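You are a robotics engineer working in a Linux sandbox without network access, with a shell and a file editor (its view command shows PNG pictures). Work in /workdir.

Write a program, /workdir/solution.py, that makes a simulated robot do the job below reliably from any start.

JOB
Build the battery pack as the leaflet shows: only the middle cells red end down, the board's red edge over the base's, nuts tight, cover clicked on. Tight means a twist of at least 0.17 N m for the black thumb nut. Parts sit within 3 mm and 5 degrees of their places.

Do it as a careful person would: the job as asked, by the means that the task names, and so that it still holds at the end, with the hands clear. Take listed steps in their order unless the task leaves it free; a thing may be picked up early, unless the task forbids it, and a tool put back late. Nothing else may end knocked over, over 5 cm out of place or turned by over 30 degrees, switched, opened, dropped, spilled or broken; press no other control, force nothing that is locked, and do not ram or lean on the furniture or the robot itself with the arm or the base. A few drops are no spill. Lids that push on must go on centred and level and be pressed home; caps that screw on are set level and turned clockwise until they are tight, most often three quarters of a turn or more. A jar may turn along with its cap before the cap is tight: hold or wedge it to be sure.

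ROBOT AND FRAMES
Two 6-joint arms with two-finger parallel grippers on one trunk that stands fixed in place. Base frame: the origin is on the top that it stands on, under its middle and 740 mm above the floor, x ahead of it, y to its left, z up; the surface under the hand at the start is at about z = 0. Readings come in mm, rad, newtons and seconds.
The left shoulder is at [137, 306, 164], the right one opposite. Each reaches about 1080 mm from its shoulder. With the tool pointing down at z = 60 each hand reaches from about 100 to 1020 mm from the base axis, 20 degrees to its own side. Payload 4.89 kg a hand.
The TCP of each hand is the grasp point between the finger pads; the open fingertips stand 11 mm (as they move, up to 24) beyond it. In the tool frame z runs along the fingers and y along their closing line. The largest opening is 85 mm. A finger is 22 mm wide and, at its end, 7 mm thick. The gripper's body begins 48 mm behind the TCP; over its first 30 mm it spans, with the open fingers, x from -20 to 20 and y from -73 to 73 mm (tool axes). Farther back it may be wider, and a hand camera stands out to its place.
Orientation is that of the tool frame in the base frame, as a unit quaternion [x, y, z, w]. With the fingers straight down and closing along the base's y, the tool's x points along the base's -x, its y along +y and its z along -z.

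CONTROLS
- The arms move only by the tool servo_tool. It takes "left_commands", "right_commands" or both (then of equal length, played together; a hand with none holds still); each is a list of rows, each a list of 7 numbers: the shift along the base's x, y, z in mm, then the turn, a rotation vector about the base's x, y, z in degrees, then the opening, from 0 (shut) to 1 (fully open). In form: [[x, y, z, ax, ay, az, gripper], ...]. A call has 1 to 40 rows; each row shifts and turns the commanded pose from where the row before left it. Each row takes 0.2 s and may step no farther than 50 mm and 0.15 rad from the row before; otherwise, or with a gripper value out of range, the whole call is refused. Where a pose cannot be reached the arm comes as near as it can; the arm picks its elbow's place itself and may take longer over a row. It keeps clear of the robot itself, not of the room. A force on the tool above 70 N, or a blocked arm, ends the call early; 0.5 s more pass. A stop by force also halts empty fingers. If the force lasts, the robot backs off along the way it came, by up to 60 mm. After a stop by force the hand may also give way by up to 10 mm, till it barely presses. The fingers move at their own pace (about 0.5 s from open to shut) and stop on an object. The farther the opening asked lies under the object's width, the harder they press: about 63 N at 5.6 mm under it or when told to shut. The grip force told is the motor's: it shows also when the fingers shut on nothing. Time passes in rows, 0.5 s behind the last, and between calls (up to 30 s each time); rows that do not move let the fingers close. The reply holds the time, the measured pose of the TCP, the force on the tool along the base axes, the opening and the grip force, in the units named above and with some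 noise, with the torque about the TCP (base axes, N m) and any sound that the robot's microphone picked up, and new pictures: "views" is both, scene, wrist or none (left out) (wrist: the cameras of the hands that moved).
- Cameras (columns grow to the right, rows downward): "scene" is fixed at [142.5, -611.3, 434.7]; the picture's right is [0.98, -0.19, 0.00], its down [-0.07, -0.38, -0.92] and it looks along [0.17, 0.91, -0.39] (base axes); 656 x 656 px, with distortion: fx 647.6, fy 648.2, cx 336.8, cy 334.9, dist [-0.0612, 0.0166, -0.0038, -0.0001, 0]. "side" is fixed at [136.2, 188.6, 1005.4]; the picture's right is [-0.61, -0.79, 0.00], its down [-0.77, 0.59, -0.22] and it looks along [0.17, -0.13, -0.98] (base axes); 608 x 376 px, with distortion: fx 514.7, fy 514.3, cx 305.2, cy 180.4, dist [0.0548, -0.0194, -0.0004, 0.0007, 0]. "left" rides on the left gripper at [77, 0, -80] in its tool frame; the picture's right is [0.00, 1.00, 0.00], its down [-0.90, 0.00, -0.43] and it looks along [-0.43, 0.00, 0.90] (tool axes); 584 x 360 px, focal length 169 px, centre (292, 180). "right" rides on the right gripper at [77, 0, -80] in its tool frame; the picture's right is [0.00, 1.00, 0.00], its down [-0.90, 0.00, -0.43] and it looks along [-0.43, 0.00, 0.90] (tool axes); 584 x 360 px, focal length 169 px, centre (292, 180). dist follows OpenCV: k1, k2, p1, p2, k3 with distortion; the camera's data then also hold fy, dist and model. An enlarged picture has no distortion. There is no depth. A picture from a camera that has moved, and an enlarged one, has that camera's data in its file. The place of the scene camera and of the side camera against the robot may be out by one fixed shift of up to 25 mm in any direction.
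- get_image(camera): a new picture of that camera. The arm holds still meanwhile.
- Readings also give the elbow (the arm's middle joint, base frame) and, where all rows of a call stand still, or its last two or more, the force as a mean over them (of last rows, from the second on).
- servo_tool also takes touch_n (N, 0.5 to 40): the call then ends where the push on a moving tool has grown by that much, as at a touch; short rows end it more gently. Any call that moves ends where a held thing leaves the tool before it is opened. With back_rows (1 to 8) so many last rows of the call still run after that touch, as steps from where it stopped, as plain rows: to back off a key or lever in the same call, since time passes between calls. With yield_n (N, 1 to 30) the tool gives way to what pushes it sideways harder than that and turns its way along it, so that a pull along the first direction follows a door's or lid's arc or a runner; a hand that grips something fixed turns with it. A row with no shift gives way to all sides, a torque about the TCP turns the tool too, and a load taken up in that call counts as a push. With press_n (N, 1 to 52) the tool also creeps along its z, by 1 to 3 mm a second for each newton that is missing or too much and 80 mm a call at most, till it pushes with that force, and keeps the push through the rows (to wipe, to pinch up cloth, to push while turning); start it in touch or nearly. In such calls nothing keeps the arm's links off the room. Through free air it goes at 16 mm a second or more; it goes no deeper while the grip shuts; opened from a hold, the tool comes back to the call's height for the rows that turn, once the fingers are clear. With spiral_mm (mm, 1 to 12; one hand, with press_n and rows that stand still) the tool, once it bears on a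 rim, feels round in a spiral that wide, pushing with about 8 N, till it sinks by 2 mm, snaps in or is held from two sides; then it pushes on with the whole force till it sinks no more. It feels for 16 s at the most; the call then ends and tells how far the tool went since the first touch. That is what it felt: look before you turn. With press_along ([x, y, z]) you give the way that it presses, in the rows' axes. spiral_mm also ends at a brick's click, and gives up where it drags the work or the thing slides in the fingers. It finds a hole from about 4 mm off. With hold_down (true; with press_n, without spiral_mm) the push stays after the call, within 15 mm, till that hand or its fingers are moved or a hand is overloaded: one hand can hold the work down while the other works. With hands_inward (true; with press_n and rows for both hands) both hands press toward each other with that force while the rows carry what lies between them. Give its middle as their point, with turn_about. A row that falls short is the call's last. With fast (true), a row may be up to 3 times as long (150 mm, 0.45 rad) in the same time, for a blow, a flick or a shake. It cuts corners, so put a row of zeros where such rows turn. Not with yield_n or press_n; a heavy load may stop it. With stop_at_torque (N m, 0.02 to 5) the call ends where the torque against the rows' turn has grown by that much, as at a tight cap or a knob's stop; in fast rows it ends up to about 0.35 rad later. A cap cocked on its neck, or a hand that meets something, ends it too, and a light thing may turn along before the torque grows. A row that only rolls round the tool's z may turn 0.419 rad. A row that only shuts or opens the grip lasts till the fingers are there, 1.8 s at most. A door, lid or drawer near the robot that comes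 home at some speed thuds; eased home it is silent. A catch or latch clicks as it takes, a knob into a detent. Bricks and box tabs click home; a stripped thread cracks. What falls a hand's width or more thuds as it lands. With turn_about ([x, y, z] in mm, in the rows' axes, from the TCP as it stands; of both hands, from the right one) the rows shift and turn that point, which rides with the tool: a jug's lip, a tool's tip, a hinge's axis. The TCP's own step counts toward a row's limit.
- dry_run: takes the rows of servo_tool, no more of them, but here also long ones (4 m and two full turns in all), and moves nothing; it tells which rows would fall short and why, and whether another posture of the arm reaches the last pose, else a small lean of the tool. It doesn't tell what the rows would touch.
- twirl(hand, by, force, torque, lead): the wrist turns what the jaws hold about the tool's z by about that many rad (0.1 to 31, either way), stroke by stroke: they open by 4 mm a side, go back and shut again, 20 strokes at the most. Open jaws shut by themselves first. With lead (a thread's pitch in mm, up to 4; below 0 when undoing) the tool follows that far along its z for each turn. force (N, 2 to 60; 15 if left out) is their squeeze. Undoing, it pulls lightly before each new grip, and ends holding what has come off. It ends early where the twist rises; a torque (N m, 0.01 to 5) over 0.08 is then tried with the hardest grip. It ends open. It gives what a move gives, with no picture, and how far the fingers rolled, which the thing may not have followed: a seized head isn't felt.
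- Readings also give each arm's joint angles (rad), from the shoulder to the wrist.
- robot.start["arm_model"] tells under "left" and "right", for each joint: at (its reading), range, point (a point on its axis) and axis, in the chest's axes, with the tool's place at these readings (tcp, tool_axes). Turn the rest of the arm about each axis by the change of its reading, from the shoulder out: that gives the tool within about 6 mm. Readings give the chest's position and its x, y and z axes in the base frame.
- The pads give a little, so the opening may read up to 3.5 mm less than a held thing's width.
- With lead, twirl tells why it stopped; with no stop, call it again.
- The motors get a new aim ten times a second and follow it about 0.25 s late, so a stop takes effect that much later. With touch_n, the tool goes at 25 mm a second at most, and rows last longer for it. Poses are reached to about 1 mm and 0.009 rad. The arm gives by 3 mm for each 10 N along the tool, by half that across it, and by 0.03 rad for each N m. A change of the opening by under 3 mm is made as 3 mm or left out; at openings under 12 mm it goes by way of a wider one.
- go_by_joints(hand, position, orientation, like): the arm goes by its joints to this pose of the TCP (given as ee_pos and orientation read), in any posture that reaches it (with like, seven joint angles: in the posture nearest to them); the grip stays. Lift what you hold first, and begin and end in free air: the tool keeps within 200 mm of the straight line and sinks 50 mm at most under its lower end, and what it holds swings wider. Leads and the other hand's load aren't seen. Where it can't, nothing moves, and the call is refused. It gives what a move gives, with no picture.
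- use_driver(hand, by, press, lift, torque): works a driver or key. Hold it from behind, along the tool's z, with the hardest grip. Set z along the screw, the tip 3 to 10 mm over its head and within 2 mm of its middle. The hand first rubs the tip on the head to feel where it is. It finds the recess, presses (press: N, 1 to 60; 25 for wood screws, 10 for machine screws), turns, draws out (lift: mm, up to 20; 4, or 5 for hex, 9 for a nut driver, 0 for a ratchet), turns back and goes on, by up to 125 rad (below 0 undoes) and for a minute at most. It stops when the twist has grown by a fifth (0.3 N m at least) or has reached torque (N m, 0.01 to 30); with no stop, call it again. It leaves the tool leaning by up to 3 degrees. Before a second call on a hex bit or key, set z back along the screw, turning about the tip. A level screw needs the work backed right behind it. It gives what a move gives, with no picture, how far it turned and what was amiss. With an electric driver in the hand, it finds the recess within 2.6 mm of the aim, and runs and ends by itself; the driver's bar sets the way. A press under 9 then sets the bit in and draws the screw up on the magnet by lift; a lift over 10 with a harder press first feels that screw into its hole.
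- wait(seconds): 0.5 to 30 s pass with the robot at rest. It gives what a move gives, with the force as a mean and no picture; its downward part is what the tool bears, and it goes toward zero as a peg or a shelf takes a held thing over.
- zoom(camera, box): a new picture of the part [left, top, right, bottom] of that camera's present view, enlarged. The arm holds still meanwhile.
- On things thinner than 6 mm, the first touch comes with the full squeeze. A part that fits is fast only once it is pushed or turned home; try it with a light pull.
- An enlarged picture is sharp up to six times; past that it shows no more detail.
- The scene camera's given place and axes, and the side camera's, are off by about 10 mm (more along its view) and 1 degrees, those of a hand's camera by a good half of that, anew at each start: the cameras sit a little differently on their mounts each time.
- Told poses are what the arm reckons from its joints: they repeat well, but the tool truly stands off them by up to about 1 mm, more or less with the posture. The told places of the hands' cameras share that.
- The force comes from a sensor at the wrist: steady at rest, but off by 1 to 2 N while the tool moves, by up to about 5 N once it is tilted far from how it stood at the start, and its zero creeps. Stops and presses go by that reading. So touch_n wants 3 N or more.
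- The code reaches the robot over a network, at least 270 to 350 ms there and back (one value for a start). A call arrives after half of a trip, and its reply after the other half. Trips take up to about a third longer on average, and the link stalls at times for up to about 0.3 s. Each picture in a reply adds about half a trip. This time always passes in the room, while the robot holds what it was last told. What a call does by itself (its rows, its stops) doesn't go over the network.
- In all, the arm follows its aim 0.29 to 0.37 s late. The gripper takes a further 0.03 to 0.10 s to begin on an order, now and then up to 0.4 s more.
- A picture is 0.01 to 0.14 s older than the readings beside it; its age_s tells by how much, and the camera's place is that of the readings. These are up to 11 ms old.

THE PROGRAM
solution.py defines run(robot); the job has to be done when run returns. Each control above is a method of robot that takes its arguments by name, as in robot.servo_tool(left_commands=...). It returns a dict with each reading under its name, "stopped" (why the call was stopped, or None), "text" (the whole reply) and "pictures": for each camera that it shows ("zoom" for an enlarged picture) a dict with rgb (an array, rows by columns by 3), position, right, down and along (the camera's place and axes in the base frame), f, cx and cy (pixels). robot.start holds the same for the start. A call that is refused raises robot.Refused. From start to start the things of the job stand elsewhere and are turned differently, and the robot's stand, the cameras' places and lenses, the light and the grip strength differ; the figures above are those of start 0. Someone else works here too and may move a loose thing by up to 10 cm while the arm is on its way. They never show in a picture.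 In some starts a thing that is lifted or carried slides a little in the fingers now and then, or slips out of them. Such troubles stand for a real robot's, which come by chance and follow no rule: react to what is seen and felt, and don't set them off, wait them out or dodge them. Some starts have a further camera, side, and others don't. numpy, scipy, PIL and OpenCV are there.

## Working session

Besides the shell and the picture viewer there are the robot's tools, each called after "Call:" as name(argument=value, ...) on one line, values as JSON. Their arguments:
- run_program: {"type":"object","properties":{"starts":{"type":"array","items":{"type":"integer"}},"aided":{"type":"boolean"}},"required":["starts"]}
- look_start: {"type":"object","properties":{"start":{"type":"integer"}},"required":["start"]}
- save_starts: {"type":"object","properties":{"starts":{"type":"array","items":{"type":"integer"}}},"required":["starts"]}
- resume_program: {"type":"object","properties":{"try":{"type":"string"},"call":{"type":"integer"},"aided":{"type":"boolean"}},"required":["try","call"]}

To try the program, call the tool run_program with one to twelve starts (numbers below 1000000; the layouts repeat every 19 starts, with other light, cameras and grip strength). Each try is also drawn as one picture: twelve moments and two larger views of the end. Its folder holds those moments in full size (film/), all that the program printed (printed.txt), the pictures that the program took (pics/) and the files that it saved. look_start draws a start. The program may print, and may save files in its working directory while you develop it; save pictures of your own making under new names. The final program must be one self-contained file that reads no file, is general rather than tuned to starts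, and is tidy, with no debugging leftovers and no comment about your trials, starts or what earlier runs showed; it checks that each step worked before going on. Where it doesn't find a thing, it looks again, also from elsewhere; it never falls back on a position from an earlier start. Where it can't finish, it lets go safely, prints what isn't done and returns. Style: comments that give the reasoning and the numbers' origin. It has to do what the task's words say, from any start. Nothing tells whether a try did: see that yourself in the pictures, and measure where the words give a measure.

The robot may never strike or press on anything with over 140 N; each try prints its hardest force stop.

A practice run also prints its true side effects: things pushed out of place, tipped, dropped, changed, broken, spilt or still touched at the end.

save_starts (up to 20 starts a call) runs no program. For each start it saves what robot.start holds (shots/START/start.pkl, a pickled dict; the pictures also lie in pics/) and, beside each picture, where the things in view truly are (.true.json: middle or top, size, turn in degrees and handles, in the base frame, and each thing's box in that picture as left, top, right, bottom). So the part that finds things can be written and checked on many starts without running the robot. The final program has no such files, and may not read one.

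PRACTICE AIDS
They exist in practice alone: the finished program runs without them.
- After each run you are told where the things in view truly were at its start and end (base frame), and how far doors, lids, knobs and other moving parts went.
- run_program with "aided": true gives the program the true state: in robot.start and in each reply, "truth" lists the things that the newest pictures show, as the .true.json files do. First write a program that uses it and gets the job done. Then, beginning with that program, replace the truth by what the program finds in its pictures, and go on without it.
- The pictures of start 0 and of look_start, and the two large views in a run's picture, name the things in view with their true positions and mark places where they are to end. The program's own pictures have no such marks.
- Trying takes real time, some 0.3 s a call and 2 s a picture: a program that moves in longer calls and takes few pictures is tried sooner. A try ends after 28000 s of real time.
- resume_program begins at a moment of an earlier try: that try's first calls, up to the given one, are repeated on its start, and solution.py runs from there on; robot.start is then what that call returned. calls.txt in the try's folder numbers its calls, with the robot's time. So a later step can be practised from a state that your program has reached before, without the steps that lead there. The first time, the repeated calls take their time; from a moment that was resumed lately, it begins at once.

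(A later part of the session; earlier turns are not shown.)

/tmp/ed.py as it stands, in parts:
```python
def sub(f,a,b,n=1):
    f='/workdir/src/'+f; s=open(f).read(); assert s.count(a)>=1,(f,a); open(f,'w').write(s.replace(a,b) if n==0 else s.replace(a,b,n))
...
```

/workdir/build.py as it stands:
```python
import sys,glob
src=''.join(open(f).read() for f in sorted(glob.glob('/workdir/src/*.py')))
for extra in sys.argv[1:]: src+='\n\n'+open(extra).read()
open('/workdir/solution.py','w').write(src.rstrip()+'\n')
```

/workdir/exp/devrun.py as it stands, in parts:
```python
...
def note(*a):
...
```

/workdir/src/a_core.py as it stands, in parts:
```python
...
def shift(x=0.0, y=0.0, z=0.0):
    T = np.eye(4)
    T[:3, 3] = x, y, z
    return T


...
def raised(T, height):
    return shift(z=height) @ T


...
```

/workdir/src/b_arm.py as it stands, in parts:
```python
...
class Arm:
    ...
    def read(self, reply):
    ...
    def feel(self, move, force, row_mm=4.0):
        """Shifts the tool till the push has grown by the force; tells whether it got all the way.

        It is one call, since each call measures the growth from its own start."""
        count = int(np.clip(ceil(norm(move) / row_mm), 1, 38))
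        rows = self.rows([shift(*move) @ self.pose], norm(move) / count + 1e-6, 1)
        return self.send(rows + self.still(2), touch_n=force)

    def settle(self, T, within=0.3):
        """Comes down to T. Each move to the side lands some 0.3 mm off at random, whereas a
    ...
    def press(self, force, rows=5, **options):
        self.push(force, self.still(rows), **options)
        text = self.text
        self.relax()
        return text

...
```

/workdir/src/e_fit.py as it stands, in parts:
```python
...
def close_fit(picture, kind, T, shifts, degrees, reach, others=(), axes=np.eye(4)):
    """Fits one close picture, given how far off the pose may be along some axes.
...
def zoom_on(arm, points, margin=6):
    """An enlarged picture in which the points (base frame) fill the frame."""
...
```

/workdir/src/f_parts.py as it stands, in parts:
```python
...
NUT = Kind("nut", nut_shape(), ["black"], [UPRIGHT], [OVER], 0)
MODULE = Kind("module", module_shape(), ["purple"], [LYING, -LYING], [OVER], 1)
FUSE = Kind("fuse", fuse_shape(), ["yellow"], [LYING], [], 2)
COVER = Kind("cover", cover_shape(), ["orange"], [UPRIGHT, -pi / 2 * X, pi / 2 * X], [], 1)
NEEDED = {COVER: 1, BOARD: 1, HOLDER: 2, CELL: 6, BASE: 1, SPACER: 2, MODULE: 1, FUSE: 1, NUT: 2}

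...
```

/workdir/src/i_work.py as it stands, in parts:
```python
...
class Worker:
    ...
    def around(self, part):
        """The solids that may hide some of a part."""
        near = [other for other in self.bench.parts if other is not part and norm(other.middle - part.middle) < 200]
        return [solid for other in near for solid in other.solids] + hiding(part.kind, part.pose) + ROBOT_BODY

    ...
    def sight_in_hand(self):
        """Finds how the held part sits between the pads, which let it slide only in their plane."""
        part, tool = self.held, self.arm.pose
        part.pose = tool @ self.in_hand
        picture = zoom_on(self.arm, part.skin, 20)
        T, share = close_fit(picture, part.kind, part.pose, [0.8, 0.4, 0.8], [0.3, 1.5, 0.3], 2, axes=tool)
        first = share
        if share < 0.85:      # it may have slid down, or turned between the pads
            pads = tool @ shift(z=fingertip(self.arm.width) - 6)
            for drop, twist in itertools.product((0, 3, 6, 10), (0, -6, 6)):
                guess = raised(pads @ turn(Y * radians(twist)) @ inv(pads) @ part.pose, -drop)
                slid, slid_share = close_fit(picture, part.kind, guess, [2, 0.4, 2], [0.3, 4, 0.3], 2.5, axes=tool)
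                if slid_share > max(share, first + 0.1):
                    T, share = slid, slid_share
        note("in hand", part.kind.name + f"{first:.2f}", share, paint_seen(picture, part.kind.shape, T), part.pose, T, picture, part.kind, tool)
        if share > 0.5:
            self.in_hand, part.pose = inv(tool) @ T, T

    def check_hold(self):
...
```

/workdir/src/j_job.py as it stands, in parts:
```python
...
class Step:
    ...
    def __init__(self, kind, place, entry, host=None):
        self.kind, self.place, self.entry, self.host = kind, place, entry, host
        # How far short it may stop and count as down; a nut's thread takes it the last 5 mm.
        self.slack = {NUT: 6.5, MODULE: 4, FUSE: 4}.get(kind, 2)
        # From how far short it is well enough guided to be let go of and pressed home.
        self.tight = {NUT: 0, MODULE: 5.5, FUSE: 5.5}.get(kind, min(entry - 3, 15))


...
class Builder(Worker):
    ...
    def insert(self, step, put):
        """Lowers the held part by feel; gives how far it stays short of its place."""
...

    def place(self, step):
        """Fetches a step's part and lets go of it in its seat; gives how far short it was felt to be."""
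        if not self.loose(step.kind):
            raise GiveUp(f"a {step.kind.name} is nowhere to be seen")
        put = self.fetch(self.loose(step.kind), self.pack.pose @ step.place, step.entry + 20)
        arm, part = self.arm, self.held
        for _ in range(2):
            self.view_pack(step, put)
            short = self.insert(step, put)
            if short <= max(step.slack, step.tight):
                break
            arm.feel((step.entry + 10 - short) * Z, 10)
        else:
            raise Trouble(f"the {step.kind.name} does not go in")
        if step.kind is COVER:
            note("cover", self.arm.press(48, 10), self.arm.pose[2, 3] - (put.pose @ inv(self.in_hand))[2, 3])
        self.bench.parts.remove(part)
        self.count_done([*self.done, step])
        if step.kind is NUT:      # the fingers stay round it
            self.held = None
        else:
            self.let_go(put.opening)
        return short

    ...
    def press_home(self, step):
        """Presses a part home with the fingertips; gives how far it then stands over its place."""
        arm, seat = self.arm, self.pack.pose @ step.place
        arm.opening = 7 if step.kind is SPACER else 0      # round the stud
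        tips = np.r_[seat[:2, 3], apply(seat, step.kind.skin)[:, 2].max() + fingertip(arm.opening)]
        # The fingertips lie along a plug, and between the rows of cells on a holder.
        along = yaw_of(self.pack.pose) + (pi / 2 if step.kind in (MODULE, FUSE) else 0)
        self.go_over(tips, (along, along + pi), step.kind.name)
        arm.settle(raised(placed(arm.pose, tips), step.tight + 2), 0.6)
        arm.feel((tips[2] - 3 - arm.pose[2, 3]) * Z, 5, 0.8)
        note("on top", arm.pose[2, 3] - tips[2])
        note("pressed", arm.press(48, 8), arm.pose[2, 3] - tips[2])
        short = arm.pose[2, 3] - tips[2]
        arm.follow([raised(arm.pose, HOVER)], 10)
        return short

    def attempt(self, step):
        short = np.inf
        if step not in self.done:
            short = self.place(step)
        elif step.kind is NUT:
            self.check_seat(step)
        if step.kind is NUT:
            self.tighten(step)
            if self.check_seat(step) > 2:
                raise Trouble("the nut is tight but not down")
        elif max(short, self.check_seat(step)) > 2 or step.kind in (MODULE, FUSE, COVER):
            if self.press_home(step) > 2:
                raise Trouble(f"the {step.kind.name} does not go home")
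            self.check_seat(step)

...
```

```bash
cd /workdir && cat src/e_fit.py src/g_find.py
```

```text
# ---------------------------------------------------------------------------------------
# Fitting a shape to the edges in pictures
# ---------------------------------------------------------------------------------------

def in_sight(picture, points, solids):
    """Which points (base frame) lie in the picture and behind none of the solids."""
    pixels = picture.project(points)
    seen = ((pixels > 2) & (pixels < np.array(picture.rgb.shape[1::-1]) - 3)).all(axis=1)
    eye = picture.camera[:3, 3]
    for solid in [*solids, *picture.fingers]:
        if seen.any():
            seen[seen] = ~solid.hides(points[seen], eye)
    return seen


def sample(image, pixels, border=cv2.BORDER_CONSTANT):
    pixels = np.asarray(pixels, np.float32)
    return cv2.remap(image, pixels[..., 0], pixels[..., 1], cv2.INTER_LINEAR, borderMode=border)


def edges_in_sight(picture, shape, T, others=()):
    """The shape's edge samples that the picture shows: in its own frame, and their directions."""
    eye = picture.camera[:3, 3]
    local, tangents = shape.outline(apply(inv(T), eye))
    points = apply(T, local)
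    along = picture.project(apply(T, local + 0.1 * tangents)) - picture.project(points)
    seen = in_sight(picture, points, [*(s.moved(T) for s in shape.solids), *others])
    seen &= norm(along, axis=1) > 0.025 * picture.f / norm(points - eye, axis=1)      # not seen end on
    return local[seen], unit(along[seen])


def edge_support(picture, shape, T, offsets, others=()):
    """How well the picture's edges follow the shape's, for each of many shifts of T."""
    local, along = edges_in_sight(picture, shape, T, others)
    if len(local) < 8:
        return np.zeros(len(offsets))
    few = slice(None, None, ceil(len(local) / 80))
    ux, uy = along[few].T
    found = sample(picture.lines, picture.project(apply(T, local[few]) + offsets[:, None]))
    return (found * np.c_[uy ** 2 - ux ** 2, -2 * ux * uy]).sum(axis=2).mean(axis=1)


def lattice(*axes):
    return np.array(np.meshgrid(*axes, indexing="ij"), float).reshape(len(axes), -1).T


class EdgeMatch:
    """For each edge sample in sight, the nearest good edge that the picture has there."""

    def __init__(self, picture, shape, T, reach_mm, others=()):
        self.picture = picture
        self.local, along = edges_in_sight(picture, shape, T, others)
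        pixels = picture.project(apply(T, self.local))
        self.px_per_mm = picture.f / norm(T[:3, 3] - picture.camera[:3, 3])
        self.across = along[:, ::-1] * [1, -1]
        self.found, self.offsets = np.zeros(len(pixels), bool), np.zeros(len(pixels))
        if len(pixels):
            self.search(pixels, along, max(2.5, reach_mm * self.px_per_mm))
        self.targets = (pixels * self.across).sum(axis=1) + self.offsets

    def search(self, pixels, along, reach):
        steps = np.arange(-ceil(reach) - 2, ceil(reach) + 2.1, 0.5)
        lines = pixels[:, None] + steps[:, None] * self.across[:, None]
        profile = sum(sample(self.picture.smooth, lines + side * along[:, None], cv2.BORDER_REPLICATE)
                      for side in (-1.5, 0, 1.5)) / 3
        slope = norm(profile[:, 2:] - profile[:, :-2], axis=2)
        before, here, after, steps = slope[:, :-2], slope[:, 1:-1], slope[:, 2:], steps[2:-2]
        peaks = (here >= before) & (here > after) & (here > self.picture.faintest_edge)
        merit = peaks * np.sqrt(here) * np.exp(-(steps / reach) ** 2)
        best = (np.arange(len(pixels)), merit.argmax(axis=1))
        bend = np.minimum(before[best] - 2 * here[best] + after[best], -1e-6)
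        self.found = peaks[best]
        self.offsets = np.where(self.found, steps[best[1]] + 0.25 * (before[best] - after[best]) / bend, 0)

    def misses(self, T):
        """Misses in pixels at the pose T, the points, and each miss's gradient by its point."""
        points, camera = apply(T, self.local), self.picture.camera
        miss = (self.picture.project(points) * self.across).sum(axis=1) - self.targets
        seen = apply(inv(camera), points)
        depth = seen[:, 2:]
        gradient = np.c_[self.across, -(self.across * seen[:, :2] / depth).sum(axis=1)] * self.picture.f / depth
        return miss, points, gradient @ camera[:3, :3].T

    def weights(self, miss, reach_mm):
        scale = max(0.5, 0.3 * reach_mm * self.px_per_mm)
        return self.found / (1 + (miss / scale) ** 2) / scale


def by_twist(points, gradient, origin):
    return np.c_[gradient, np.cross(points - origin, gradient)]


def nudged(T, twist):
    """T shifted and turned about its own origin, along the base's axes."""
    return placed(turn(twist[3:]) @ T, T[:3, 3] + twist[:3])


class Prior:
    """What is known of a pose beforehand: how far it may shift and turn along given axes."""

    def __init__(self, T, shifts, degrees, axes=np.eye(4)):
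        self.T = T
        self.matrix = np.kron(np.eye(2), axes[:3, :3].T) / np.r_[shifts, np.radians(degrees)][:, None]

    def miss(self, T):
        return self.matrix @ np.r_[T[:3, 3] - self.T[:3, 3], rotvec_of(T @ inv(self.T))]


def fit(pictures, shape, prior, reaches=(3, 1.5, 0.8, 0.5), others=(), T=None):
    """The pose at which the shape's edges lie on the pictures', and the share that do."""
    T = prior.T if T is None else T
    for reach in reaches:
        matches = [EdgeMatch(picture, shape, T, reach, others) for picture in pictures]
        for _ in range(3):
            rows, misses, hits = [prior.matrix], [prior.miss(T)], []
            for match in matches:
                miss, points, gradient = match.misses(T)
                weights = match.weights(miss, reach)
                rows.append(by_twist(points, gradient, T[:3, 3]) * weights[:, None])
                misses.append(miss * weights)
                hits.extend(match.found & (abs(miss) < max(0.9, 0.25 * match.px_per_mm)))
            if shape.is_round:      # its spin about its axis can't be seen, and must not drift
                rows.append([[0, 0, 0, *(1e4 * T[:3, 2])]])
                misses.append([0])
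            rows = np.vstack(rows)
            T = nudged(T, -np.linalg.solve(rows.T @ rows, rows.T @ np.concatenate(misses)))
    return T, np.sum(hits) / max(len(hits), 12)


def shaken_fit(pictures, shape, prior, reaches, shake, count, others=(), T=None):
    """Where edges run close together a fit can settle on a wrong one, so this one starts
    anew from shaken poses till nearly all edges are met."""
    T, share = fit(pictures, shape, prior, reaches, others, T)
    for twist in np.random.default_rng(0).normal(size=(count, 6)) * shake:
        if share > 0.96:
            break
        other, other_share = fit(pictures, shape, prior, reaches, others, nudged(T, twist))
        if other_share > share:
            T, share = other, other_share
    return T, share


def close_fit(picture, kind, T, shifts, degrees, reach, others=(), axes=np.eye(4)):
    """Fits one close picture, given how far off the pose may be along some axes.

    One picture tells distance only by size, and a rim seen 0.1 mm too wide puts a cell 2 mm
    too near. So the fitted place is weighed against the known one along the line of sight."""
    spread_of = np.r_[np.minimum(shifts, reach), np.radians(np.minimum(degrees, 2))]
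    shake = abs(np.kron(np.eye(2), axes[:3, :3])) @ spread_of
    prior = Prior(T, shifts, degrees, axes)
    fitted, share = shaken_fit([picture], kind.shape, prior, (reach, 0.6 * reach, 0.7, 0.4), shake, 5, others)
    moved = apply(fitted, kind.middle) - apply(T, kind.middle)
    ray = apply(fitted, kind.middle) - picture.camera[:3, 3]
    doubt = np.outer(ray, ray) * (0.15 / kind.blot_width * 2) ** 2 + 0.05 ** 2 * np.eye(3)
    known = axes[:3, :3] @ np.diag(np.square(shifts)) @ axes[:3, :3].T
    return shift(*-doubt @ np.linalg.solve(known + doubt, moved)) @ fitted, share


def paint_seen(picture, shape, T, others=()):
    """How well the spots that are in sight have their colours (0 to 1)."""
    points, normals = apply(T, shape.spots[:, 0]), shape.spots[:, 1] @ T[:3, :3].T
    seen = (unit(picture.camera[:3, 3] - points) * normals).sum(axis=1) > 0.3
    seen &= in_sight(picture, points + 0.3 * normals, [*(solid.moved(T) for solid in shape.solids), *others])
    scores = [sample(picture.likeness(colour), picture.project(points[seen & (shape.colours == colour)])[None])
              for colour in set(shape.colours[seen])]
    return np.hstack(scores).mean() if scores else 0.0


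def zoom_on(arm, points, margin=6):
    """An enlarged picture in which the points (base frame) fill the frame."""
    camera = arm.pose @ arm.told_mount @ arm.camera_error
    local = apply(inv(camera), points)
    pixels = arm.focal * local[:, :2] / np.maximum(local[:, 2:], 1) + PICTURE_SIZE / 2
    low, high = (np.clip(p, 0, PICTURE_SIZE) for p in (pixels.min(axis=0) - margin, pixels.max(axis=0) + margin))
    # Past six times the picture shows no more detail.
    size = np.ceil(PICTURE_SIZE * np.clip(((high - low) / PICTURE_SIZE).max(), 1 / 6, 1))
    corner = np.clip(np.round((low + high - size) / 2), 0, PICTURE_SIZE - size)
    return zoom(arm, [*corner, *(corner + size)])


def zoom(arm, box):
    reply = arm.robot.zoom(camera=arm.side, box=[int(v) for v in box])
    return Picture(arm, reply["pictures"]["zoom"])


def calibrate(arm):
    """Finds how the camera truly sits on the hand, from where it sees the open pads.

    Its told place is off by some 6 mm and 0.6 degrees along each axis, far more than the
    parts' play. Returns the share of the pads' edges that were met."""
    pads, steps = open_pads(), np.arange(-24, 24.1, 1.5)
    arm.camera_error = np.eye(4)
    wide = zoom(arm, [0, 0, *PICTURE_SIZE])
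    wide.fingers = []
    offsets = lattice(steps, steps, steps)
    support = np.concatenate([edge_support(wide, pads, wide.tool, some) for some in np.array_split(offsets, 4)])
    T = shift(*offsets[support.argmax()]) @ wide.tool
    prior = Prior(wide.tool, [6] * 3, [0.6] * 3)
    T, _ = fit([wide], pads, Prior(wide.tool, [6] * 3, [0.05] * 3), (1.5, 1), T=T)
    points = pads.edges[:, 0]
    close = [zoom_on(arm, apply(T, points[s * points[:, 1] > 0])) for s in (-1, 1)]
    for picture in close:
        picture.fingers, picture.told = [], wide.told      # the camera rides with the pads
    T, share = shaken_fit(close, pads, prior, (0.8, 0.5, 0.3, 0.3), [0.6] * 3 + [0.015] * 3, 60, T=T)
    arm.camera_error = inv(wide.told) @ wide.tool @ inv(T) @ wide.told
    return share


# ---------------------------------------------------------------------------------------
# Finding parts: by paint first, then by shape
# ---------------------------------------------------------------------------------------

BENCH_CORNER, BENCH_SIZE = np.array([-60, -480]), np.array([700, 1080])
RACK_TOP = 24


def on_grid(picture, image, z, step, outside=0):
    """An image of the picture's size, laid on a level grid over the bench."""
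    rows, columns = (BENCH_SIZE / step).astype(int)
    return cv2.warpPerspective(image, picture.from_plane(z, BENCH_CORNER, step), (columns, rows),
                               flags=cv2.INTER_LINEAR | cv2.WARP_INVERSE_MAP, borderValue=(outside,) * 3)


def paint_of(picture, kind):
    return np.max([picture.likeness(colour) for colour in kind.paints], axis=0)


def paint_places(pictures, kind, step=3.0):
    """The points where the pictures agree best on a blot of the kind's paint, best first.

    Drawings on the leaflets have the same paints, but shift from view to view."""
    heights = sorted({round(apply(rest, kind.blot)[2] + kind.props[-1][0]) for rest in kind.rests})
    blur, layers = kind.blot_width / 4 / step, []
    for z in heights:
        votes = sum(on_grid(p, paint_of(p, kind), z, step) for p in pictures)
        views = sum(on_grid(p, np.ones(p.rgb.shape[:2], np.float32), z, step) for p in pictures)
        share = (votes / (views + 0.5)).astype(np.float32)
        layers.append(cv2.GaussianBlur(share, (0, 0), blur) - cv2.GaussianBlur(share, (0, 0), 3 * blur))
    best = np.max(layers, axis=0)
    peaks = (best == ndimage.maximum_filter(best, int(4 * blur) + 3)) & (best > 0.02)
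    points = np.c_[BENCH_CORNER + step * np.argwhere(peaks), np.take(heights, np.argmax(layers, axis=0)[peaks])]
    return points[np.argsort(-best[peaks])]


def best_views(pictures, kind, place, count=5):
    """The pictures that show the most of the kind's paint round a point, and the share of
    those that ought to show it that do."""
    reach = kind.blot_width * np.linspace(-0.5, 0.5, 7)
    points = lattice(reach, reach, [0]) + place
    pictures = [p for p in pictures if in_sight(p, points, ()).mean() > 0.75]
    if not pictures:
        return [], 0
    paints = np.array([sample(paint_of(p, kind), p.project(points)[None]).mean() for p in pictures])
    good = [pictures[i] for i in np.argsort(-paints) if paints[i] > 0.35 * paints.max()]
    return good[:count], len(good) / (len(pictures) + 0.5)


def racked(kind, poses):
    """Whether cells at these poses stand in the rack, which hides their feet."""
    return (kind is CELL) & (abs(apply(poses, kind.middle)[..., 2] - 38.5) < 3)


def hiding(kind, T):
    x, y, _ = T[:3, 3]
    return [block((x - 25, x + 25), (y - 25, y + 25), (0, RACK_TOP))] if racked(kind, T) else []


def paint_support(pictures, kind, poses):
    """For each pose, how well the spots that face the cameras have their colours (-1 to 1).

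    A spot that shows another of the part's colours counts against the pose: that tells a
    cell's ends apart, and the board's."""
    shape = kind.shape
    colours, total, weights = sorted(set(shape.colours)), 0, 1e-6
    floor = RACK_TOP * racked(kind, poses)[:, None] - 1
    for colour in colours:
        spots = shape.spots[shape.colours == colour]
        spots = spots[np.random.default_rng(0).permutation(len(spots))[:120]]
        points, normals = (spots[:, i] @ poses[:, :3, :3].transpose(0, 2, 1) for i in (0, 1))
        points = points + poses[:, None, :3, 3]
        found, facing = 0, 1e-6
        for picture in pictures:
            rivals = [picture.likeness(other) for other in colours if other != colour]
            image = picture.likeness(colour) - (np.max(rivals, axis=0) * 0.6 if rivals else 0)
            faces = (unit(picture.camera[:3, 3] - points) * normals).sum(axis=2) - 0.1
            faces = np.maximum(faces, 0) * (points[..., 2] > floor)
            found = found + (sample(image, picture.project(points)) * faces).sum(axis=1)
            facing = facing + faces.sum(axis=1)
        weight = np.sqrt(facing * np.sum(shape.colours == colour) / len(spots))
        total, weights = total + weight * found / facing, weights + weight
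    return total / weights


def resting_prior(kind, T):
    """A part may lie anywhere, but its height and tilt are known within its play."""
    drop, tilt = kind.play
    return Prior(T, [10, 10, drop], [tilt, tilt, 20])


def guesses_by_paint(pictures, kind, place):
    """Poses near a place that fit the paint: all ways of resting climb toward it."""
    lying = [(turn(Z * yaw) @ shift(z=z) @ turn(Y * radians(tilt)) @ rest, number)
             for number, rest in enumerate(kind.rests) for z, tilt in kind.props for yaw in kind.yaws(rest, 16)]
    guesses, ways = shift(*place[:2]) @ np.array([T for T, _ in lying]), np.array([way for _, way in lying])
    for step in (0.4, 0.25, 0.25, 0.12, 0.12, 0.06, 0.06, 0.03):
        tries = [shift(*xy * step * kind.radius) @ guesses for xy in lattice([0, -1, 1], [0, -1, 1])]
        pivots = np.array([shift(*point) for point in apply(guesses, kind.blot)])
        tries += [pivots @ turn(Z * angle) @ inv(pivots) @ guesses for angle in (-step, step)]
        tries = np.stack(tries, axis=1)
        support = paint_support(pictures, kind, tries.reshape(-1, 4, 4)).reshape(len(tries), -1)
        guesses, support = tries[np.arange(len(tries)), support.argmax(axis=1)], support.max(axis=1)
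        order = np.argsort(-support)
        rank = np.array([np.sum(ways[order[:i]] == ways[number]) for i, number in enumerate(order)])
        keep = order[(rank == 0) | (rank < 16) & (support[order] > support.max() - 0.15 - step)]
        guesses, ways, support = guesses[keep], ways[keep], support[keep]
    distinct = []
    for T, way in zip(guesses[support > 0.25], ways):
        if all(apart(T, other)[0] > 3 or apart(T, other)[1] > 0.25 for other, _ in distinct):
            if sum(way == other for _, other in distinct) < 4:
                distinct.append((T, way))
    return [T for T, _ in distinct]


def locate(pictures, kind, place, others=()):
    """The pose near a point that explains the pictures best, and its merit: the shares of
    edges met and of paint found, and half the share of views that agree (2.5 at most)."""
    pictures, agreement = best_views(pictures, kind, place)
    reach = np.clip(kind.radius / 15, 1.5, 4)
    reaches, best = (reach, 0.6 * reach, 0.3 * reach, 0.5), (0, None, None)

    def judged(T, share, guess):
        fallen = kind.rest_number(T) >= kind.usual      # that needs clear evidence
        return share + paint_support(pictures, kind, T[None])[0] + agreement / 2 - 0.15 * fallen, T, guess
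    for guess in guesses_by_paint(pictures, kind, place) if pictures else []:
        result = fit(pictures, kind.shape, resting_prior(kind, guess), reaches, [*others, *hiding(kind, guess)])
        best = max(best, judged(*result, guess), key=lambda result: result[0])
    merit, T, guess = best
    if merit > 1.1:
        result = shaken_fit(pictures, kind.shape, resting_prior(kind, guess), reaches,
                            [reach, reach, 0, 0, 0, 0.07], 8, [*others, *hiding(kind, guess)], T)
        merit, T, _ = judged(*result, guess)
    return merit, T


def find(pictures, kind, count, known, least=1.5):
    """Up to so many parts of a kind that are none of the known parts, the surest first."""
    places, found = paint_places(pictures, kind), []
    for part in known:
        places = places[part.distance(places) > 2]
    for place in places[:2 * count + 5]:
        near = [part.solids[0] for part in known if norm(part.middle - place) < 200]
        merit, T = locate(pictures, kind, place, near)
        if merit > least:
            found.append((merit, Part(kind, kind.rested(T))))
    parts = []
    for merit, part in sorted(found, key=lambda pair: -pair[0]):
        if not any(part.overlaps(other) for other in [*known, *parts]):
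            parts.append(part)
    return parts[:count]


# ---------------------------------------------------------------------------------------
# Everything else on the bench, as a cloud of points
# ---------------------------------------------------------------------------------------

def edge_heights(pictures, heights, step):
    """For each pixel of each picture, the number of the height at which the pictures' edges
    agree best when they are laid on a level plane, and how well they agree there."""
    levels = [np.log(picture.smooth + 25) for picture in pictures]
    best = np.zeros((len(pictures), *PICTURE_SIZE[::-1]), np.float32)
    layer = np.zeros(best.shape, np.uint8)
    grid = tuple((BENCH_SIZE / step).astype(int))
    for number, z in enumerate(heights):
        total, views = np.zeros((*grid, 6), np.float32), np.zeros(grid, np.float32)
        for picture, level in zip(pictures, levels):
            laid = on_grid(picture, level, z, step, np.nan)
            left, top, width, height = cv2.boundingRect(np.uint8(np.isfinite(laid[..., 0])))
            if min(width, height) > 3:
                window = np.s_[top:top + height, left:left + width]
                slopes = np.dstack([cv2.Sobel(laid[window], -1, *order, scale=1 / 8) for order in ((1, 0), (0, 1))])
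                strength = np.sqrt(np.einsum("ijk,ijk->ij", slopes, slopes) + 0.06 ** 2)
                total[window] += np.nan_to_num(slopes / strength[..., None])
                views[window] += np.isfinite(strength)
        agreement = np.sqrt(np.einsum("ijk,ijk->ij", total, total)) / (views + 2) * np.float32(1 - z / 2000)
        for i, picture in enumerate(pictures):
            seen = cv2.warpPerspective(agreement, picture.from_plane(z, BENCH_CORNER, step), tuple(PICTURE_SIZE))
            layer[i][seen > best[i]] = number
            best[i] = np.maximum(best[i], seen)
    return layer, best


def strange_edges(picture, parts):
    """The picture's edge pixels that belong to none of the known parts."""
    edges = cv2.Canny(cv2.GaussianBlur(picture.rgb, (0, 0), 1), 25, 50, L2gradient=True)
    for solid in (solid for part in parts for solid in part.solids):
        hull = cv2.convexHull(np.int32(np.clip(picture.project(solid.skin(12)), -3000, 3000)))
        cv2.fillConvexPoly(edges, hull, 0)
        cv2.polylines(edges, [hull], True, 0, 7)
    return edges > 0


def relief(pictures, parts, step=2.0):
    """Points on the edges of whatever else stands on the bench.

    A point counts if four pictures put an edge there, and their cameras don't stand in one
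    line: an edge that runs along such a line would fit at any height."""
    heights = np.r_[np.arange(0, 60, 3.0), np.arange(60, 200, 4.0)]
    layer, agreement = edge_heights(pictures, heights, step)
    eyes = np.array([picture.camera[:3, 3] for picture in pictures])
    voters = np.zeros((len(heights), *(BENCH_SIZE / step).astype(int)), np.uint64)      # a bit for each picture
    cells, points = [], []
    for i, (picture, eye) in enumerate(zip(pictures, eyes)):
        v, u = np.nonzero(strange_edges(picture, parts) & (agreement[i] > 0.45))
        rays = apply(picture.camera, np.c_[(np.c_[u, v] - picture.centre) / picture.f, np.ones(len(u))]) - eye
        points.append(eye + rays * ((heights[layer[i][v, u]] - eye[2]) / rays[:, 2])[:, None])
        place = np.round((points[-1][:, :2] - BENCH_CORNER) / step).astype(int)
        cells.append(np.c_[layer[i][v, u], place])
        for offset in lattice([-1, 0, 1], [0, 1], [0, 1]).astype(int):
            voters[tuple(np.clip(cells[-1] + offset, 0, np.array(voters.shape) - 1).T)] |= np.uint64(1 << i)
    bits = voters[tuple(np.clip(np.vstack(cells), 0, np.array(voters.shape) - 1).T)]
    groups, group_of = np.unique(bits, return_inverse=True)
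    members = (groups[:, None] >> np.arange(len(pictures), dtype=np.uint64)) & np.uint64(1) > 0
    sound = np.array([row.sum() >= 4 and np.linalg.eigvalsh(np.cov(eyes[row, :2].T))[0] > 30 ** 2 for row in members])
    points = np.vstack(points)[sound[group_of]]
    points = np.unique(np.round(points[points[:, 2] > 5] / 3), axis=0) * 3
    for part in parts:
        points = points[part.distance(points) > 4]
    points = points[KDTree(points).query_ball_point(points, 8, return_length=True) >= 6]
    # Shadows' edges and chance agreements make small clusters that belong to nothing.
    tree = KDTree(points)
    _, cluster = connected_components(tree.sparse_distance_matrix(tree, 15, output_type="coo_matrix"))
    return points[np.bincount(cluster)[cluster] > 25]
```

```bash
cd /workdir && cat src/c_pic.py src/d_zhand.py && cat exp/plug.py && cat /tmp/ed.py && cat dev.py | head -60
```

```text
# ---------------------------------------------------------------------------------------
# Pictures
# ---------------------------------------------------------------------------------------

PICTURE_SIZE = np.array([584, 360])
# The parts' paints: hue and its tolerance in degrees, and the least saturation, on a plane
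# of logarithmic colour ratios that shadows hardly change. The bench's wood and mats stay
# under these saturations.
PAINTS = {"red": (6, 16, 0.42), "orange": (29, 12, 0.62), "yellow": (55, 11, 0.52), "green": (140, 19, 0.24),
          "teal": (169, 17, 0.25), "blue": (-137, 27, 0.34), "purple": (-70, 25, 0.27)}


def ramp(value, middle, width):
    """Goes from 0 to 1 as the value passes the middle."""
    return np.clip(0.5 + (value - middle) / width, 0, 1)


def told_pose(picture):
    T = frame(picture["right"], picture["down"], picture["along"], picture["position"])
    T[:3, :3] = Rotation.from_matrix(T[:3, :3]).as_matrix()
    return T


class Picture:
    """A picture of a hand camera, with the camera's pose and the tool's at that moment."""

    def __init__(self, arm, data):
        self.arm, self.rgb = arm, np.asarray(data["rgb"])
        self.smooth = cv2.GaussianBlur(self.rgb.astype(np.float32), (0, 0), 0.8)
        # The told centre counts from the first pixel's corner, arrays from its middle.
        self.f, self.centre = data["f"], np.array([data["cx"], data["cy"]]) - 0.5
        self.told = told_pose(data)
        self.tool = self.told @ inv(arm.told_mount)
        self.likenesses = {}
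        self.fingers = [solid.moved(self.tool) for solid in [*finger_solids(arm.width), PALM]]

    @property
    def camera(self):
        return self.told @ self.arm.camera_error

    @cached_property
    def faintest_edge(self):
        """The least slope, in grey levels a pixel, that stands out from this picture's grain."""
        slopes = norm(self.smooth[::4, 2::4] - self.smooth[::4, :-2:4], axis=2) / 2
        return float(np.clip(3 * np.percentile(slopes, 30), 1.0, 2.5))

    @cached_property
    def lines(self):
        """Where the picture has edges: their strength (0 to 1) times the cosine and sine of
        twice their direction. Clutter of all directions then averages to nothing."""
        level = np.log(self.smooth + 25)
        gx, gy = (cv2.Sobel(level, -1, *order, scale=1 / 8) for order in ((1, 0), (0, 1)))
        xx, xy, yy = (gx * gx).sum(axis=2), (gx * gy).sum(axis=2), (gy * gy).sum(axis=2)
        return cv2.GaussianBlur(np.dstack([xx - yy, 2 * xy]) / (xx + yy + 0.05 ** 2)[..., None], (0, 0), 0.8)

    def likeness(self, colour):
        """For each pixel, from 0 to 1, how well it agrees with a named colour."""
        if colour not in self.likenesses:
            self.likenesses[colour] = np.uint8(255 * self.judge(colour))      # bytes, to save memory
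        return self.likenesses[colour] * np.float32(1 / 255)

    def judge(self, colour):
        red, green, blue = np.log(self.smooth + 10).transpose(2, 0, 1)
        chroma = (2 * red - green - blue) / 6 ** 0.5 + 1j * (green - blue) / 2 ** 0.5
        if colour in PAINTS:
            hue, tolerance, saturation = PAINTS[colour]
            off = abs(np.angle(chroma * np.exp(-1j * radians(hue)), deg=True))
            return ramp(abs(chroma), saturation, 0.12) * ramp(-off, -tolerance, 10)
        grey = ramp(-abs(chroma), -0.22, 0.12)
        if colour == "grey":
            return grey
        # Exposure differs, so white and black are judged against the picture's median.
        light = (red + green + blue) / 3
        light = (light - np.median(light[::4, ::4])) * (1 if colour == "white" else -1)
        return grey * ramp(light, 0.25, 0.5)

    def from_plane(self, z, corner, step):
        """The homography from the cells (row along x, column along y) of a level grid."""
        lens = np.array([[self.f, 0, self.centre[0]], [0, self.f, self.centre[1]], [0, 0, 1]])
        return lens @ inv(self.camera)[:3] @ [[0, step, corner[0]], [step, 0, corner[1]], [0, 0, z], [0, 0, 1]]

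    def project(self, points):
        local = apply(inv(self.camera), points)
        return self.f * local[..., :2] / np.maximum(local[..., 2:], 1e-3) + self.centre


# ---------------------------------------------------------------------------------------
# The gripper, in the tool frame
# ---------------------------------------------------------------------------------------

def fingertip(opening):
    """How far the fingertips stand beyond the TCP. They swing on links of 57 mm, which
    gives the stated 11 mm when open and about 24 mm when nearly shut."""
    return (57.15 ** 2 - (opening / 2 - 5) ** 2) ** 0.5 - 32.5


def link(a, b, half_width, half_thickness):
    """A box between two (y, z) points of the tool frame."""
    a, b = np.r_[0, a], np.r_[0, b]
    along = unit(b - a)
    return Solid(frame(X, np.cross(along, X), along, (a + b) / 2),
                 [half_width, half_thickness, norm(b - a) / 2 + half_thickness])


def finger_solids(opening):
    """The pads, their backing and the links, in the tool frame."""
    tip, inner, solids = fingertip(opening), opening / 2, []
    for s in (-1, 1):
        solids += [block((-11, 11), (s * inner, s * (inner + 7)), (tip - 38, tip)),
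                   block((-8, 8), (s * (inner + 7), s * (inner + 13.5)), (tip - 38, tip - 6.5)),
                   link((s * (inner + 8), tip - 45), (s * (inner + 26), tip - 51), 14, 7),
                   link((s * (inner + 26), tip - 51), (s * (56 + opening / 8), tip - 88 - opening / 7), 14, 8),
                   link((s * (inner + 8), tip - 45), (s * 13, -78), 19, 6.5)]
    return solids


def open_pads():
    """The edges of the fully open pads that the hand's own camera sees, in the tool frame:
    22 mm wide, 37.4 long and 6.7 thick, of which 1.6 are rubber, with corners rounded by 5."""
    shape, facing = Shape(1), unit(X - Z)
    for s in (-1, 1):
        for x, y in ((10.9, 44.07), (10.9, 49.2), (-10.9, 42.5)):
            shape.line((x, s * y, -25.4), (x, s * y, 6), facing)
        shape.line((-6, s * 42.5, 11), (6, s * 42.5, 11), facing)
        shape.line((-10, s * 42.5, -26.4), (10, s * 42.5, -26.4), facing)
        shape.line((10.9, s * 44, -26.4), (10.9, s * 48.5, -26.4), facing)
    return shape


PALM = block((-20, 20), (-40, 40), (-105, -48))
HAND_BODY = [PALM, rod(39, (-200, -98)), block((-57, -28), (-19, 19), (-117, -70)),
             block((66, 103), (-14, 14), (-112, -74)), block((35, 75), (-6, 6), (-124, -92))]


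arm = b.arm; arm.opening = 17; T0 = arm.pose.copy(); P = b.pack.pose[:3, :3]
def keep(name, pts):
    p = zoom_on(arm, pts, 4)
    pickle.dump(dict(rgb=p.rgb, f=p.f, centre=p.centre, told=p.told, tool=p.tool, err=p.arm.camera_error, width=p.arm.width, before=b.pack.pose, after=arm.pose), open(name + '.pkl', 'wb')); cv2.imwrite(name + '.jpg', p.rgb[..., ::-1])
pts = apply(b.pack.pose, lattice([-27, -5], [-15, 15], [85, 115]))
for f in (5, 10, 15, 20, 25, 30):
    arm.push(f, arm.still(5)); note('push', f, (arm.pose[:3, 3] - T0[:3, 3]) @ P, arm.force, arm.text); keep(f'push{f}', pts)
    if arm.pose[2, 3] < T0[2, 3] - 6: break
arm.relax()
if arm.pose[2, 3] > T0[2, 3] - 1.5:
    arm.follow([raised(arm.pose, 3)]); arm.follow([raised(shift(*P @ [-2.5, 0, 0]) @ T0, 2)]); arm.feel(-8 * Z, 3, 0.5)
    for i in range(6):
        step = [*(P @ [0.25, 0, 0]), 0, 0, 0, 0.2]
        arm.push(6, [[float(v) for v in step]] * 4 + arm.still(2)); note('slide', (arm.pose[:3, 3] - T0[:3, 3]) @ P, arm.force, arm.text); keep(f'slide{i}', pts)
    arm.relax()
def sub(f,a,b,n=1):
    f='/workdir/src/'+f; s=open(f).read(); assert s.count(a)>=1,(f,a); open(f,'w').write(s.replace(a,b) if n==0 else s.replace(a,b,n))
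def cut(f,a,b,new=''):
    f='/workdir/src/'+f; s=open(f).read(); i=s.index(a); j=s.index(b,i) if b else len(s); open(f,'w').write(s[:i]+new+s[j:])
import glob,pickle,sys,numpy as np,cv2
exec(''.join(open(f).read() for f in sorted(glob.glob('/workdir/src/*.py'))))
from mos import mos
class FakeRobot:
    def __init__(s,start): s.start=start
def load(run):
    d=pickle.load(open(glob.glob(f'/workdir/runs/{run}/data.pkl')[0],'rb'))
    arms={s:Arm(FakeRobot(d['start']),s) for s in('left','right')}
    pics=[]
    for x in d['data']:
        arms[x['side']].width=x['width'];p=Picture(arms[x['side']],x['pic']);p.tag=x['tag'];p.width=x['width'];p.said=x['pose'];pics.append(p)
    return arms,pics
np.set_printoptions(precision=2,suppress=True,linewidth=170)

def draw(p,items,k=1,others=()):
    im=cv2.resize(p.rgb[...,::-1],None,fx=k,fy=k,interpolation=cv2.INTER_CUBIC)
    for shape,T in items:
        m=EdgeMatch(p,shape,T,0.5,others)
        for u,f,o in zip(p.project(apply(T,m.local)),m.found,m.offsets):
            cv2.circle(im,tuple(int(v) for v in ((u+.5)*k-.5)*8),int(6*k**.5),(0,255,0) if f and abs(o)<1 else (255,0,255),-1,cv2.LINE_AA,3)
    return im
def ortho(p,T,xs,ys,s):
    x,y=np.meshgrid(np.arange(*xs,s),np.arange(*ys,s)[::-1])
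    return sample(p.rgb,p.project(apply(T,np.dstack([x,y,0*x]))))[...,::-1].copy()
def dims(P,build,par,prior,rounds=4,reach=(2,1.2,.8,.5),fixed=(),each=False):
    par=dict(par);T=prior.T
    for rc in reach:
        T,sc=fit(P,build(**par),prior,(max(rc,1),rc),T=T)
        Ts=[fit([p],build(**par),Prior(T,[.3,.3,.1],[.1,.1,.2]),(rc,))[0] if each else T for p in P]
        def cost(par):
            sh=build(**par);c=[]
            for p,t in zip(P,Ts):
                m=EdgeMatch(p,sh,t,rc);s=max(.6,.4*rc*m.px_per_mm)
                c.extend(np.where(m.found,1-1/(1+(m.offsets/s)**2),1))
            return np.mean(c)
        for k in par:
            if k in fixed: continue
            ds=np.linspace(-rc,rc,11);cs=np.array([cost({**par,k:par[k]+d}) for d in ds]);i=int(np.clip(cs.argmin(),2,8))
            a=np.polyfit(ds[i-2:i+3],cs[i-2:i+3],2);par[k]+=np.clip(-a[1]/2/a[0],ds[i-1],ds[i+1]) if a[0]>0 else ds[cs.argmin()]
    T,sc=fit(P,build(**par),prior,(.5,),T=T)
    print({k:round(float(v),2) for k,v in par.items()},'T',T[:3,3],np.degrees(rotvec_of(T)),'score %.2f'%sc)
    return par,T
import inspect
def defaults(f): return {k:v.default for k,v in inspect.signature(f).parameters.items()}

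def survey_of(n):
    r=glob.glob(f'/workdir/runs/01[12]_start{n}')[0]
    arms,pics=load(r.split('/')[-1])
    cal=pickle.load(open(r+'/cal.pkl','rb'))
    for a in arms.values(): a.camera_error=cal[a.side]
    truth=list(pickle.load(open(r+'/data.pkl','rb'))['truth'].values())
    return arms,pics,truth

import json
def file_pic(path):
    d=json.load(open(path+'.json'));d['rgb']=cv2.imread(path+'.png')[...,::-1].copy();return d

KINDS={k.name:k for k in NEEDED}
def crops(pics,kind,T,n=4,size=220,k=3):
    out=[]
```

```bash
cd /workdir && cat > /tmp/a.py <<'EOF'
exec(open('/tmp/ed.py').read())
sub('j_job.py','''        self.slack = {NUT: 6.5, MODULE: 4, FUSE: 4}.get(kind, 2)
        # From how far short it is well enough guided to be let go of and pressed home.
        self.tight = {NUT: 0, MODULE: 5.5, FUSE: 5.5}.get(kind, min(entry - 3, 15))
''','''        self.slack = 6.5 if kind is NUT else 2
        # From how far short it is well enough guided to be let go of and pressed home.
        self.tight = 0 if kind is NUT else entry - 1.2 if kind in PLUGS else min(entry - 3, 15)
''')
sub('j_job.py','''    def place(self, step):
''','''    def plug_in(self, step, put):
        """Starts the held plug in its socket; gives how far it stays short of its place.

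        A socket grips the pins from its mouth on, so only a firm push tells whether they have
        found it, and feeling round would drag the pack along. The pads bear about 30 N. The
        pictures are least sure along the line of sight, so it tries to either side that way."""
        arm = self.arm
        for aside in (0, 0.8, -0.8, 1.6, -1.6):
            arm.settle(raised(put.pose @ shift(x=aside) @ inv(self.in_hand), step.entry + 3))
            arm.feel(-9 * Z, 5, 0.8)
            touch = arm.pose[2, 3]
            arm.press(28, 8)
            self.check_hold()
            self.sight_in_hand()      # it may have slid in the pads rather than gone in
            short = self.held.pose[2, 3] - put.pose[2, 3]
            note("plug", aside, touch - (put.pose @ inv(self.in_hand))[2, 3], touch - arm.pose[2, 3], short, arm.force)
            if short < step.tight - 2 or short < step.tight and arm.pose[2, 3] < touch - 1:
                return short
        return np.inf

    def place(self, step):
''')
sub('j_job.py','''            short = self.insert(step, put)
''','''            short = self.plug_in(step, put) if step.kind in PLUGS else self.insert(step, put)
''')
sub('j_job.py','''            arm.feel((step.entry + 10 - short) * Z, 10)
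''','''            arm.feel(max(5, step.entry + 10 - short) * Z, 10)
''')
sub('j_job.py','step.kind in (MODULE, FUSE) else','step.kind in PLUGS else')
sub('j_job.py','step.kind in (MODULE, FUSE, COVER)','step.kind in (*PLUGS, COVER)')
sub('f_parts.py','''NEEDED = {''','''PLUGS = MODULE, FUSE
NEEDED = {''')
sub('i_work.py','''        picture = zoom_on(self.arm, part.skin, 20)
        T, share = close_fit(picture, part.kind, part.pose, [0.8, 0.4, 0.8], [0.3, 1.5, 0.3], 2, axes=tool)
''','''        picture, others = zoom_on(self.arm, part.skin, 20), self.around(part)
        T, share = close_fit(picture, part.kind, part.pose, [0.8, 0.4, 0.8], [0.3, 1.5, 0.3], 2, others, tool)
''')
sub('i_work.py','[0.3, 4, 0.3], 2.5, axes=tool)','[0.3, 4, 0.3], 2.5, others, tool)')
EOF
python /tmp/a.py && echo '{"keep":1,"until":16,"resume":"/workdir/runs/029_start0/s13.ckpt"}' > cfg.json && python build.py exp/devrun.py && python -c "import solution" ; ls runs | tail -8; python - <<'EOF'
import re
print(open('/workdir/runs/032_start0/notes.txt').read()[:2500])
EOF
```

```text
027_start0
028_start0
029_start0
030_start0
031_start0
032_start0
033_start0
034_start0
681 1195s w8 chosen module right 1 90 46 11.50 [0. 0. 0.] 36 6.50
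683 1205s w11 sight module[1.93,1.87,1.63] 0.99 0.90 at [148.8 109.4   7. ] d [ 0.68  0.33 -0.74] r [-0.38 -0.19  0.57]
686 1211s w15 sight module[1.94,1.89,1.61] 1.00 0.90 at [148.7 109.5   6.9] d [-0.09  0.1  -0.05] r [-0.08  0.01 -0.02]
689 1219s w20 gripped module 25.90 0.00 at [-7.3  0.4 19.7] d [-0.34  0.41  0.08] r [-0.05  0.02 -0.23]
694 1230s w30 in hand module0.92 0.92 0.90 at [347.  270.1  62.2] d [-0.27 -0.08 -0.15] r [ 0.04 -1.18  0.24]
701 1246s w42 sight module[1.93,1.86,1.6] 0.99 0.90 at [347.4 270.1   7. ] d [-0.24  0.16 -0.16] r [-0.15 -0.12  0.39]
705 1246s w44 chosen module right 0 45 46 11.50 [0. 0. 0.] 36 5.70
707 1257s w50 sight module[1.98,1.89,1.55] 0.94 1.00 at [347.1 269.7   7. ] d [-0.29 -0.37  0.03] r [-0.19  0.18  0.21]
712 1266s w56 sight module[2.01,1.94,1.49] 0.97 1.00 at [346.7 269.9   7. ] d [-0.39  0.23  0.03] r [ 0.01 -0.03 -0.14]
715 1273s w60 gripped module 25.90 0.00 at [ 0.1  0.2 28.3] d [ 0.2   0.19 -0.4 ] r [-0.16  0.22  0.27]
721 1290s w75 sight pack[1.76] 0.85 0.87 at [251.8 119.1   0.2] d [ 0.67 -0.98  0.06] r [-0.3  -0.51 -0.07]
721 1290s w76 on pack board 0.92 0.85 at [251.6 119.2  79.4] d [ 0.02 -0.1   0.12] r [-0.04  0.04  0.01]
724 1295s w83 in hand module0.82 0.82 1.00 at [250.3 135.9 118.7] d [0.25 0.06 0.18] r [ 0.28 -0.65 -0.37]
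726 1299s w96 settled module 0.00 0.00 at [248.7 154.7 123. ] d [-0.18 -0.12  0.17] r [ 0.04  0.22 -0.02]
727 1302s w104 down 7.17 [-0.6 -4.6 -0.7]
729 1315s w159 spiral the right tool went since the first touch: [-3.7, -4.8, 1.4] 8.67 [-0.9 -4.1 -1.1]
733 1320s w174 sight pack[0.85] 0.23 0.58 at [252.8 119.8  -0.1] d [ 0.95  0.64 -0.37] r [ 0.66 -0.22  1.03]
736 1324s w182 sight pack[0.83] 0.32 0.48 at [252.5 122.1   1.5] d [0.72 2.94 1.24] r [ 0.53  0.16 -0.02]
736 1324s w182 TROUBLE the pack is not where it was
744 1340s w205 in hand module0.84 0.84 0.99 at [152.7 269.6  62. ] d [ 0.37 -0.02  0.25] r [-0.17 -0.23  0.1 ]
751 1356s w219 sight module[1.98,1.9,1.93] 0.94 1.00 at [152.9 270.6   7. ] d [-0.22  0.19 -0.36] r [-0.17 -0.2  -0.11]
873 1525s w324 found pack 0.00 0.00 at [248.6 115.2  -0. ] d [-3.22 -3.97 -0.25] r [0.08 0.17 1.23]
877 1525s w327 chosen module right 0 45 46 11.50 [0. 0. 0.] 36 5.70
879 1541s w332 sight module[1.94,1.89,1.89] 0.90 1.00 at [153.1 270.7   7. ] d [0.19 0.07 0.01] r [0.04 0.04 0.15]
883 1548s w337 sight module[2.03,1.95,1.99] 0.99 1.00 at [153.3 271.    7. ] d [ 0.27  0.32 -0.0
```

```bash
cd /workdir && cat cfg.json && grep -c "def plug_in" solution.py && ls runs | tail -2
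```

```text
{"keep":1,"until":16,"resume":"/workdir/runs/029_start0/s13.ckpt"}
1
033_start0
034_start0
```

Call:
resume_program(try="029_start0", call=671)

```text
start 0: the program ran to its end; ended at 1522 s after 162 calls; force stops 0; side effects: none; picture: runs/035_start0/film.png
truly, at the start (base frame, mm): battery pack base middle [252.0, 118.0, 44.0], turned -84.0 degrees; cell holder middle [342.0, 246.0, 9.0], turned -176.0 degrees; cell holder middle [341.0, 380.0, 9.0], turned 83.0 degrees; teal cell middle [178.0, -38.0, 38.0], turned 82.0 degrees; teal cell middle [184.0, 3.0, 38.0], turned 152.0 degrees; teal cell middle [177.0, -157.0, 32.0], turned -12.0 degrees; teal cell middle [266.0, 12.0, 32.0], turned -156.0 degrees; teal cell middle [217.0, -86.0, 38.0], turned 2.0 degrees; teal cell middle [223.0, -45.0, 38.0], turned 72.0 degrees; blue spacer middle [238.0, 287.0, 15.0], turned 85.0 degrees; blue spacer middle [306.0, -117.0, 15.0], turned 15.0 degrees; green contact board middle [452.0, -39.0, 16.0], turned 176.0 degrees; black thumb nut middle [418.0, 160.0, 8.0], turned 79.0 degrees; black thumb nut middle [478.0, 221.0, 8.0], turned -55.0 degrees; yellow blade fuse middle [346.0, -25.0, 3.0], turned -99.0 degrees; purple balance module middle [145.0, 109.0, 7.0], turned 10.0 degrees
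truly, at the end (base frame, mm): battery pack base middle [251.0, 120.0, 44.0], turned -86.0 degrees; cell holder middle [252.0, 119.0, 23.0], turned 94.0 degrees; cell holder middle [252.0, 119.0, 70.0], turned 93.0 degrees; green contact board middle [252.0, 119.0, 86.0], turned -86.0 degrees; black thumb nut middle [248.0, 167.0, 89.0], turned -3.0 degrees; orange pack cover middle [251.0, 120.0, 73.0], turned 94.0 degrees; fuse block middle [398.0, 63.0, 7.0], turned -90.0 degrees; cell block middle [201.0, -41.0, 12.0], turned -98.0 degrees; board rest middle [407.0, -43.0, 7.0], turned -91.0 degrees; leaflet middle [632.0, 125.0, 133.0], turned -90.0 degrees; orange relay middle [268.0, 490.0, 29.0], turned 90.0 degrees; relay block middle [268.0, 490.0, 8.0], turned -90.0 degrees
calls 833 sim 1521 wall 487
```

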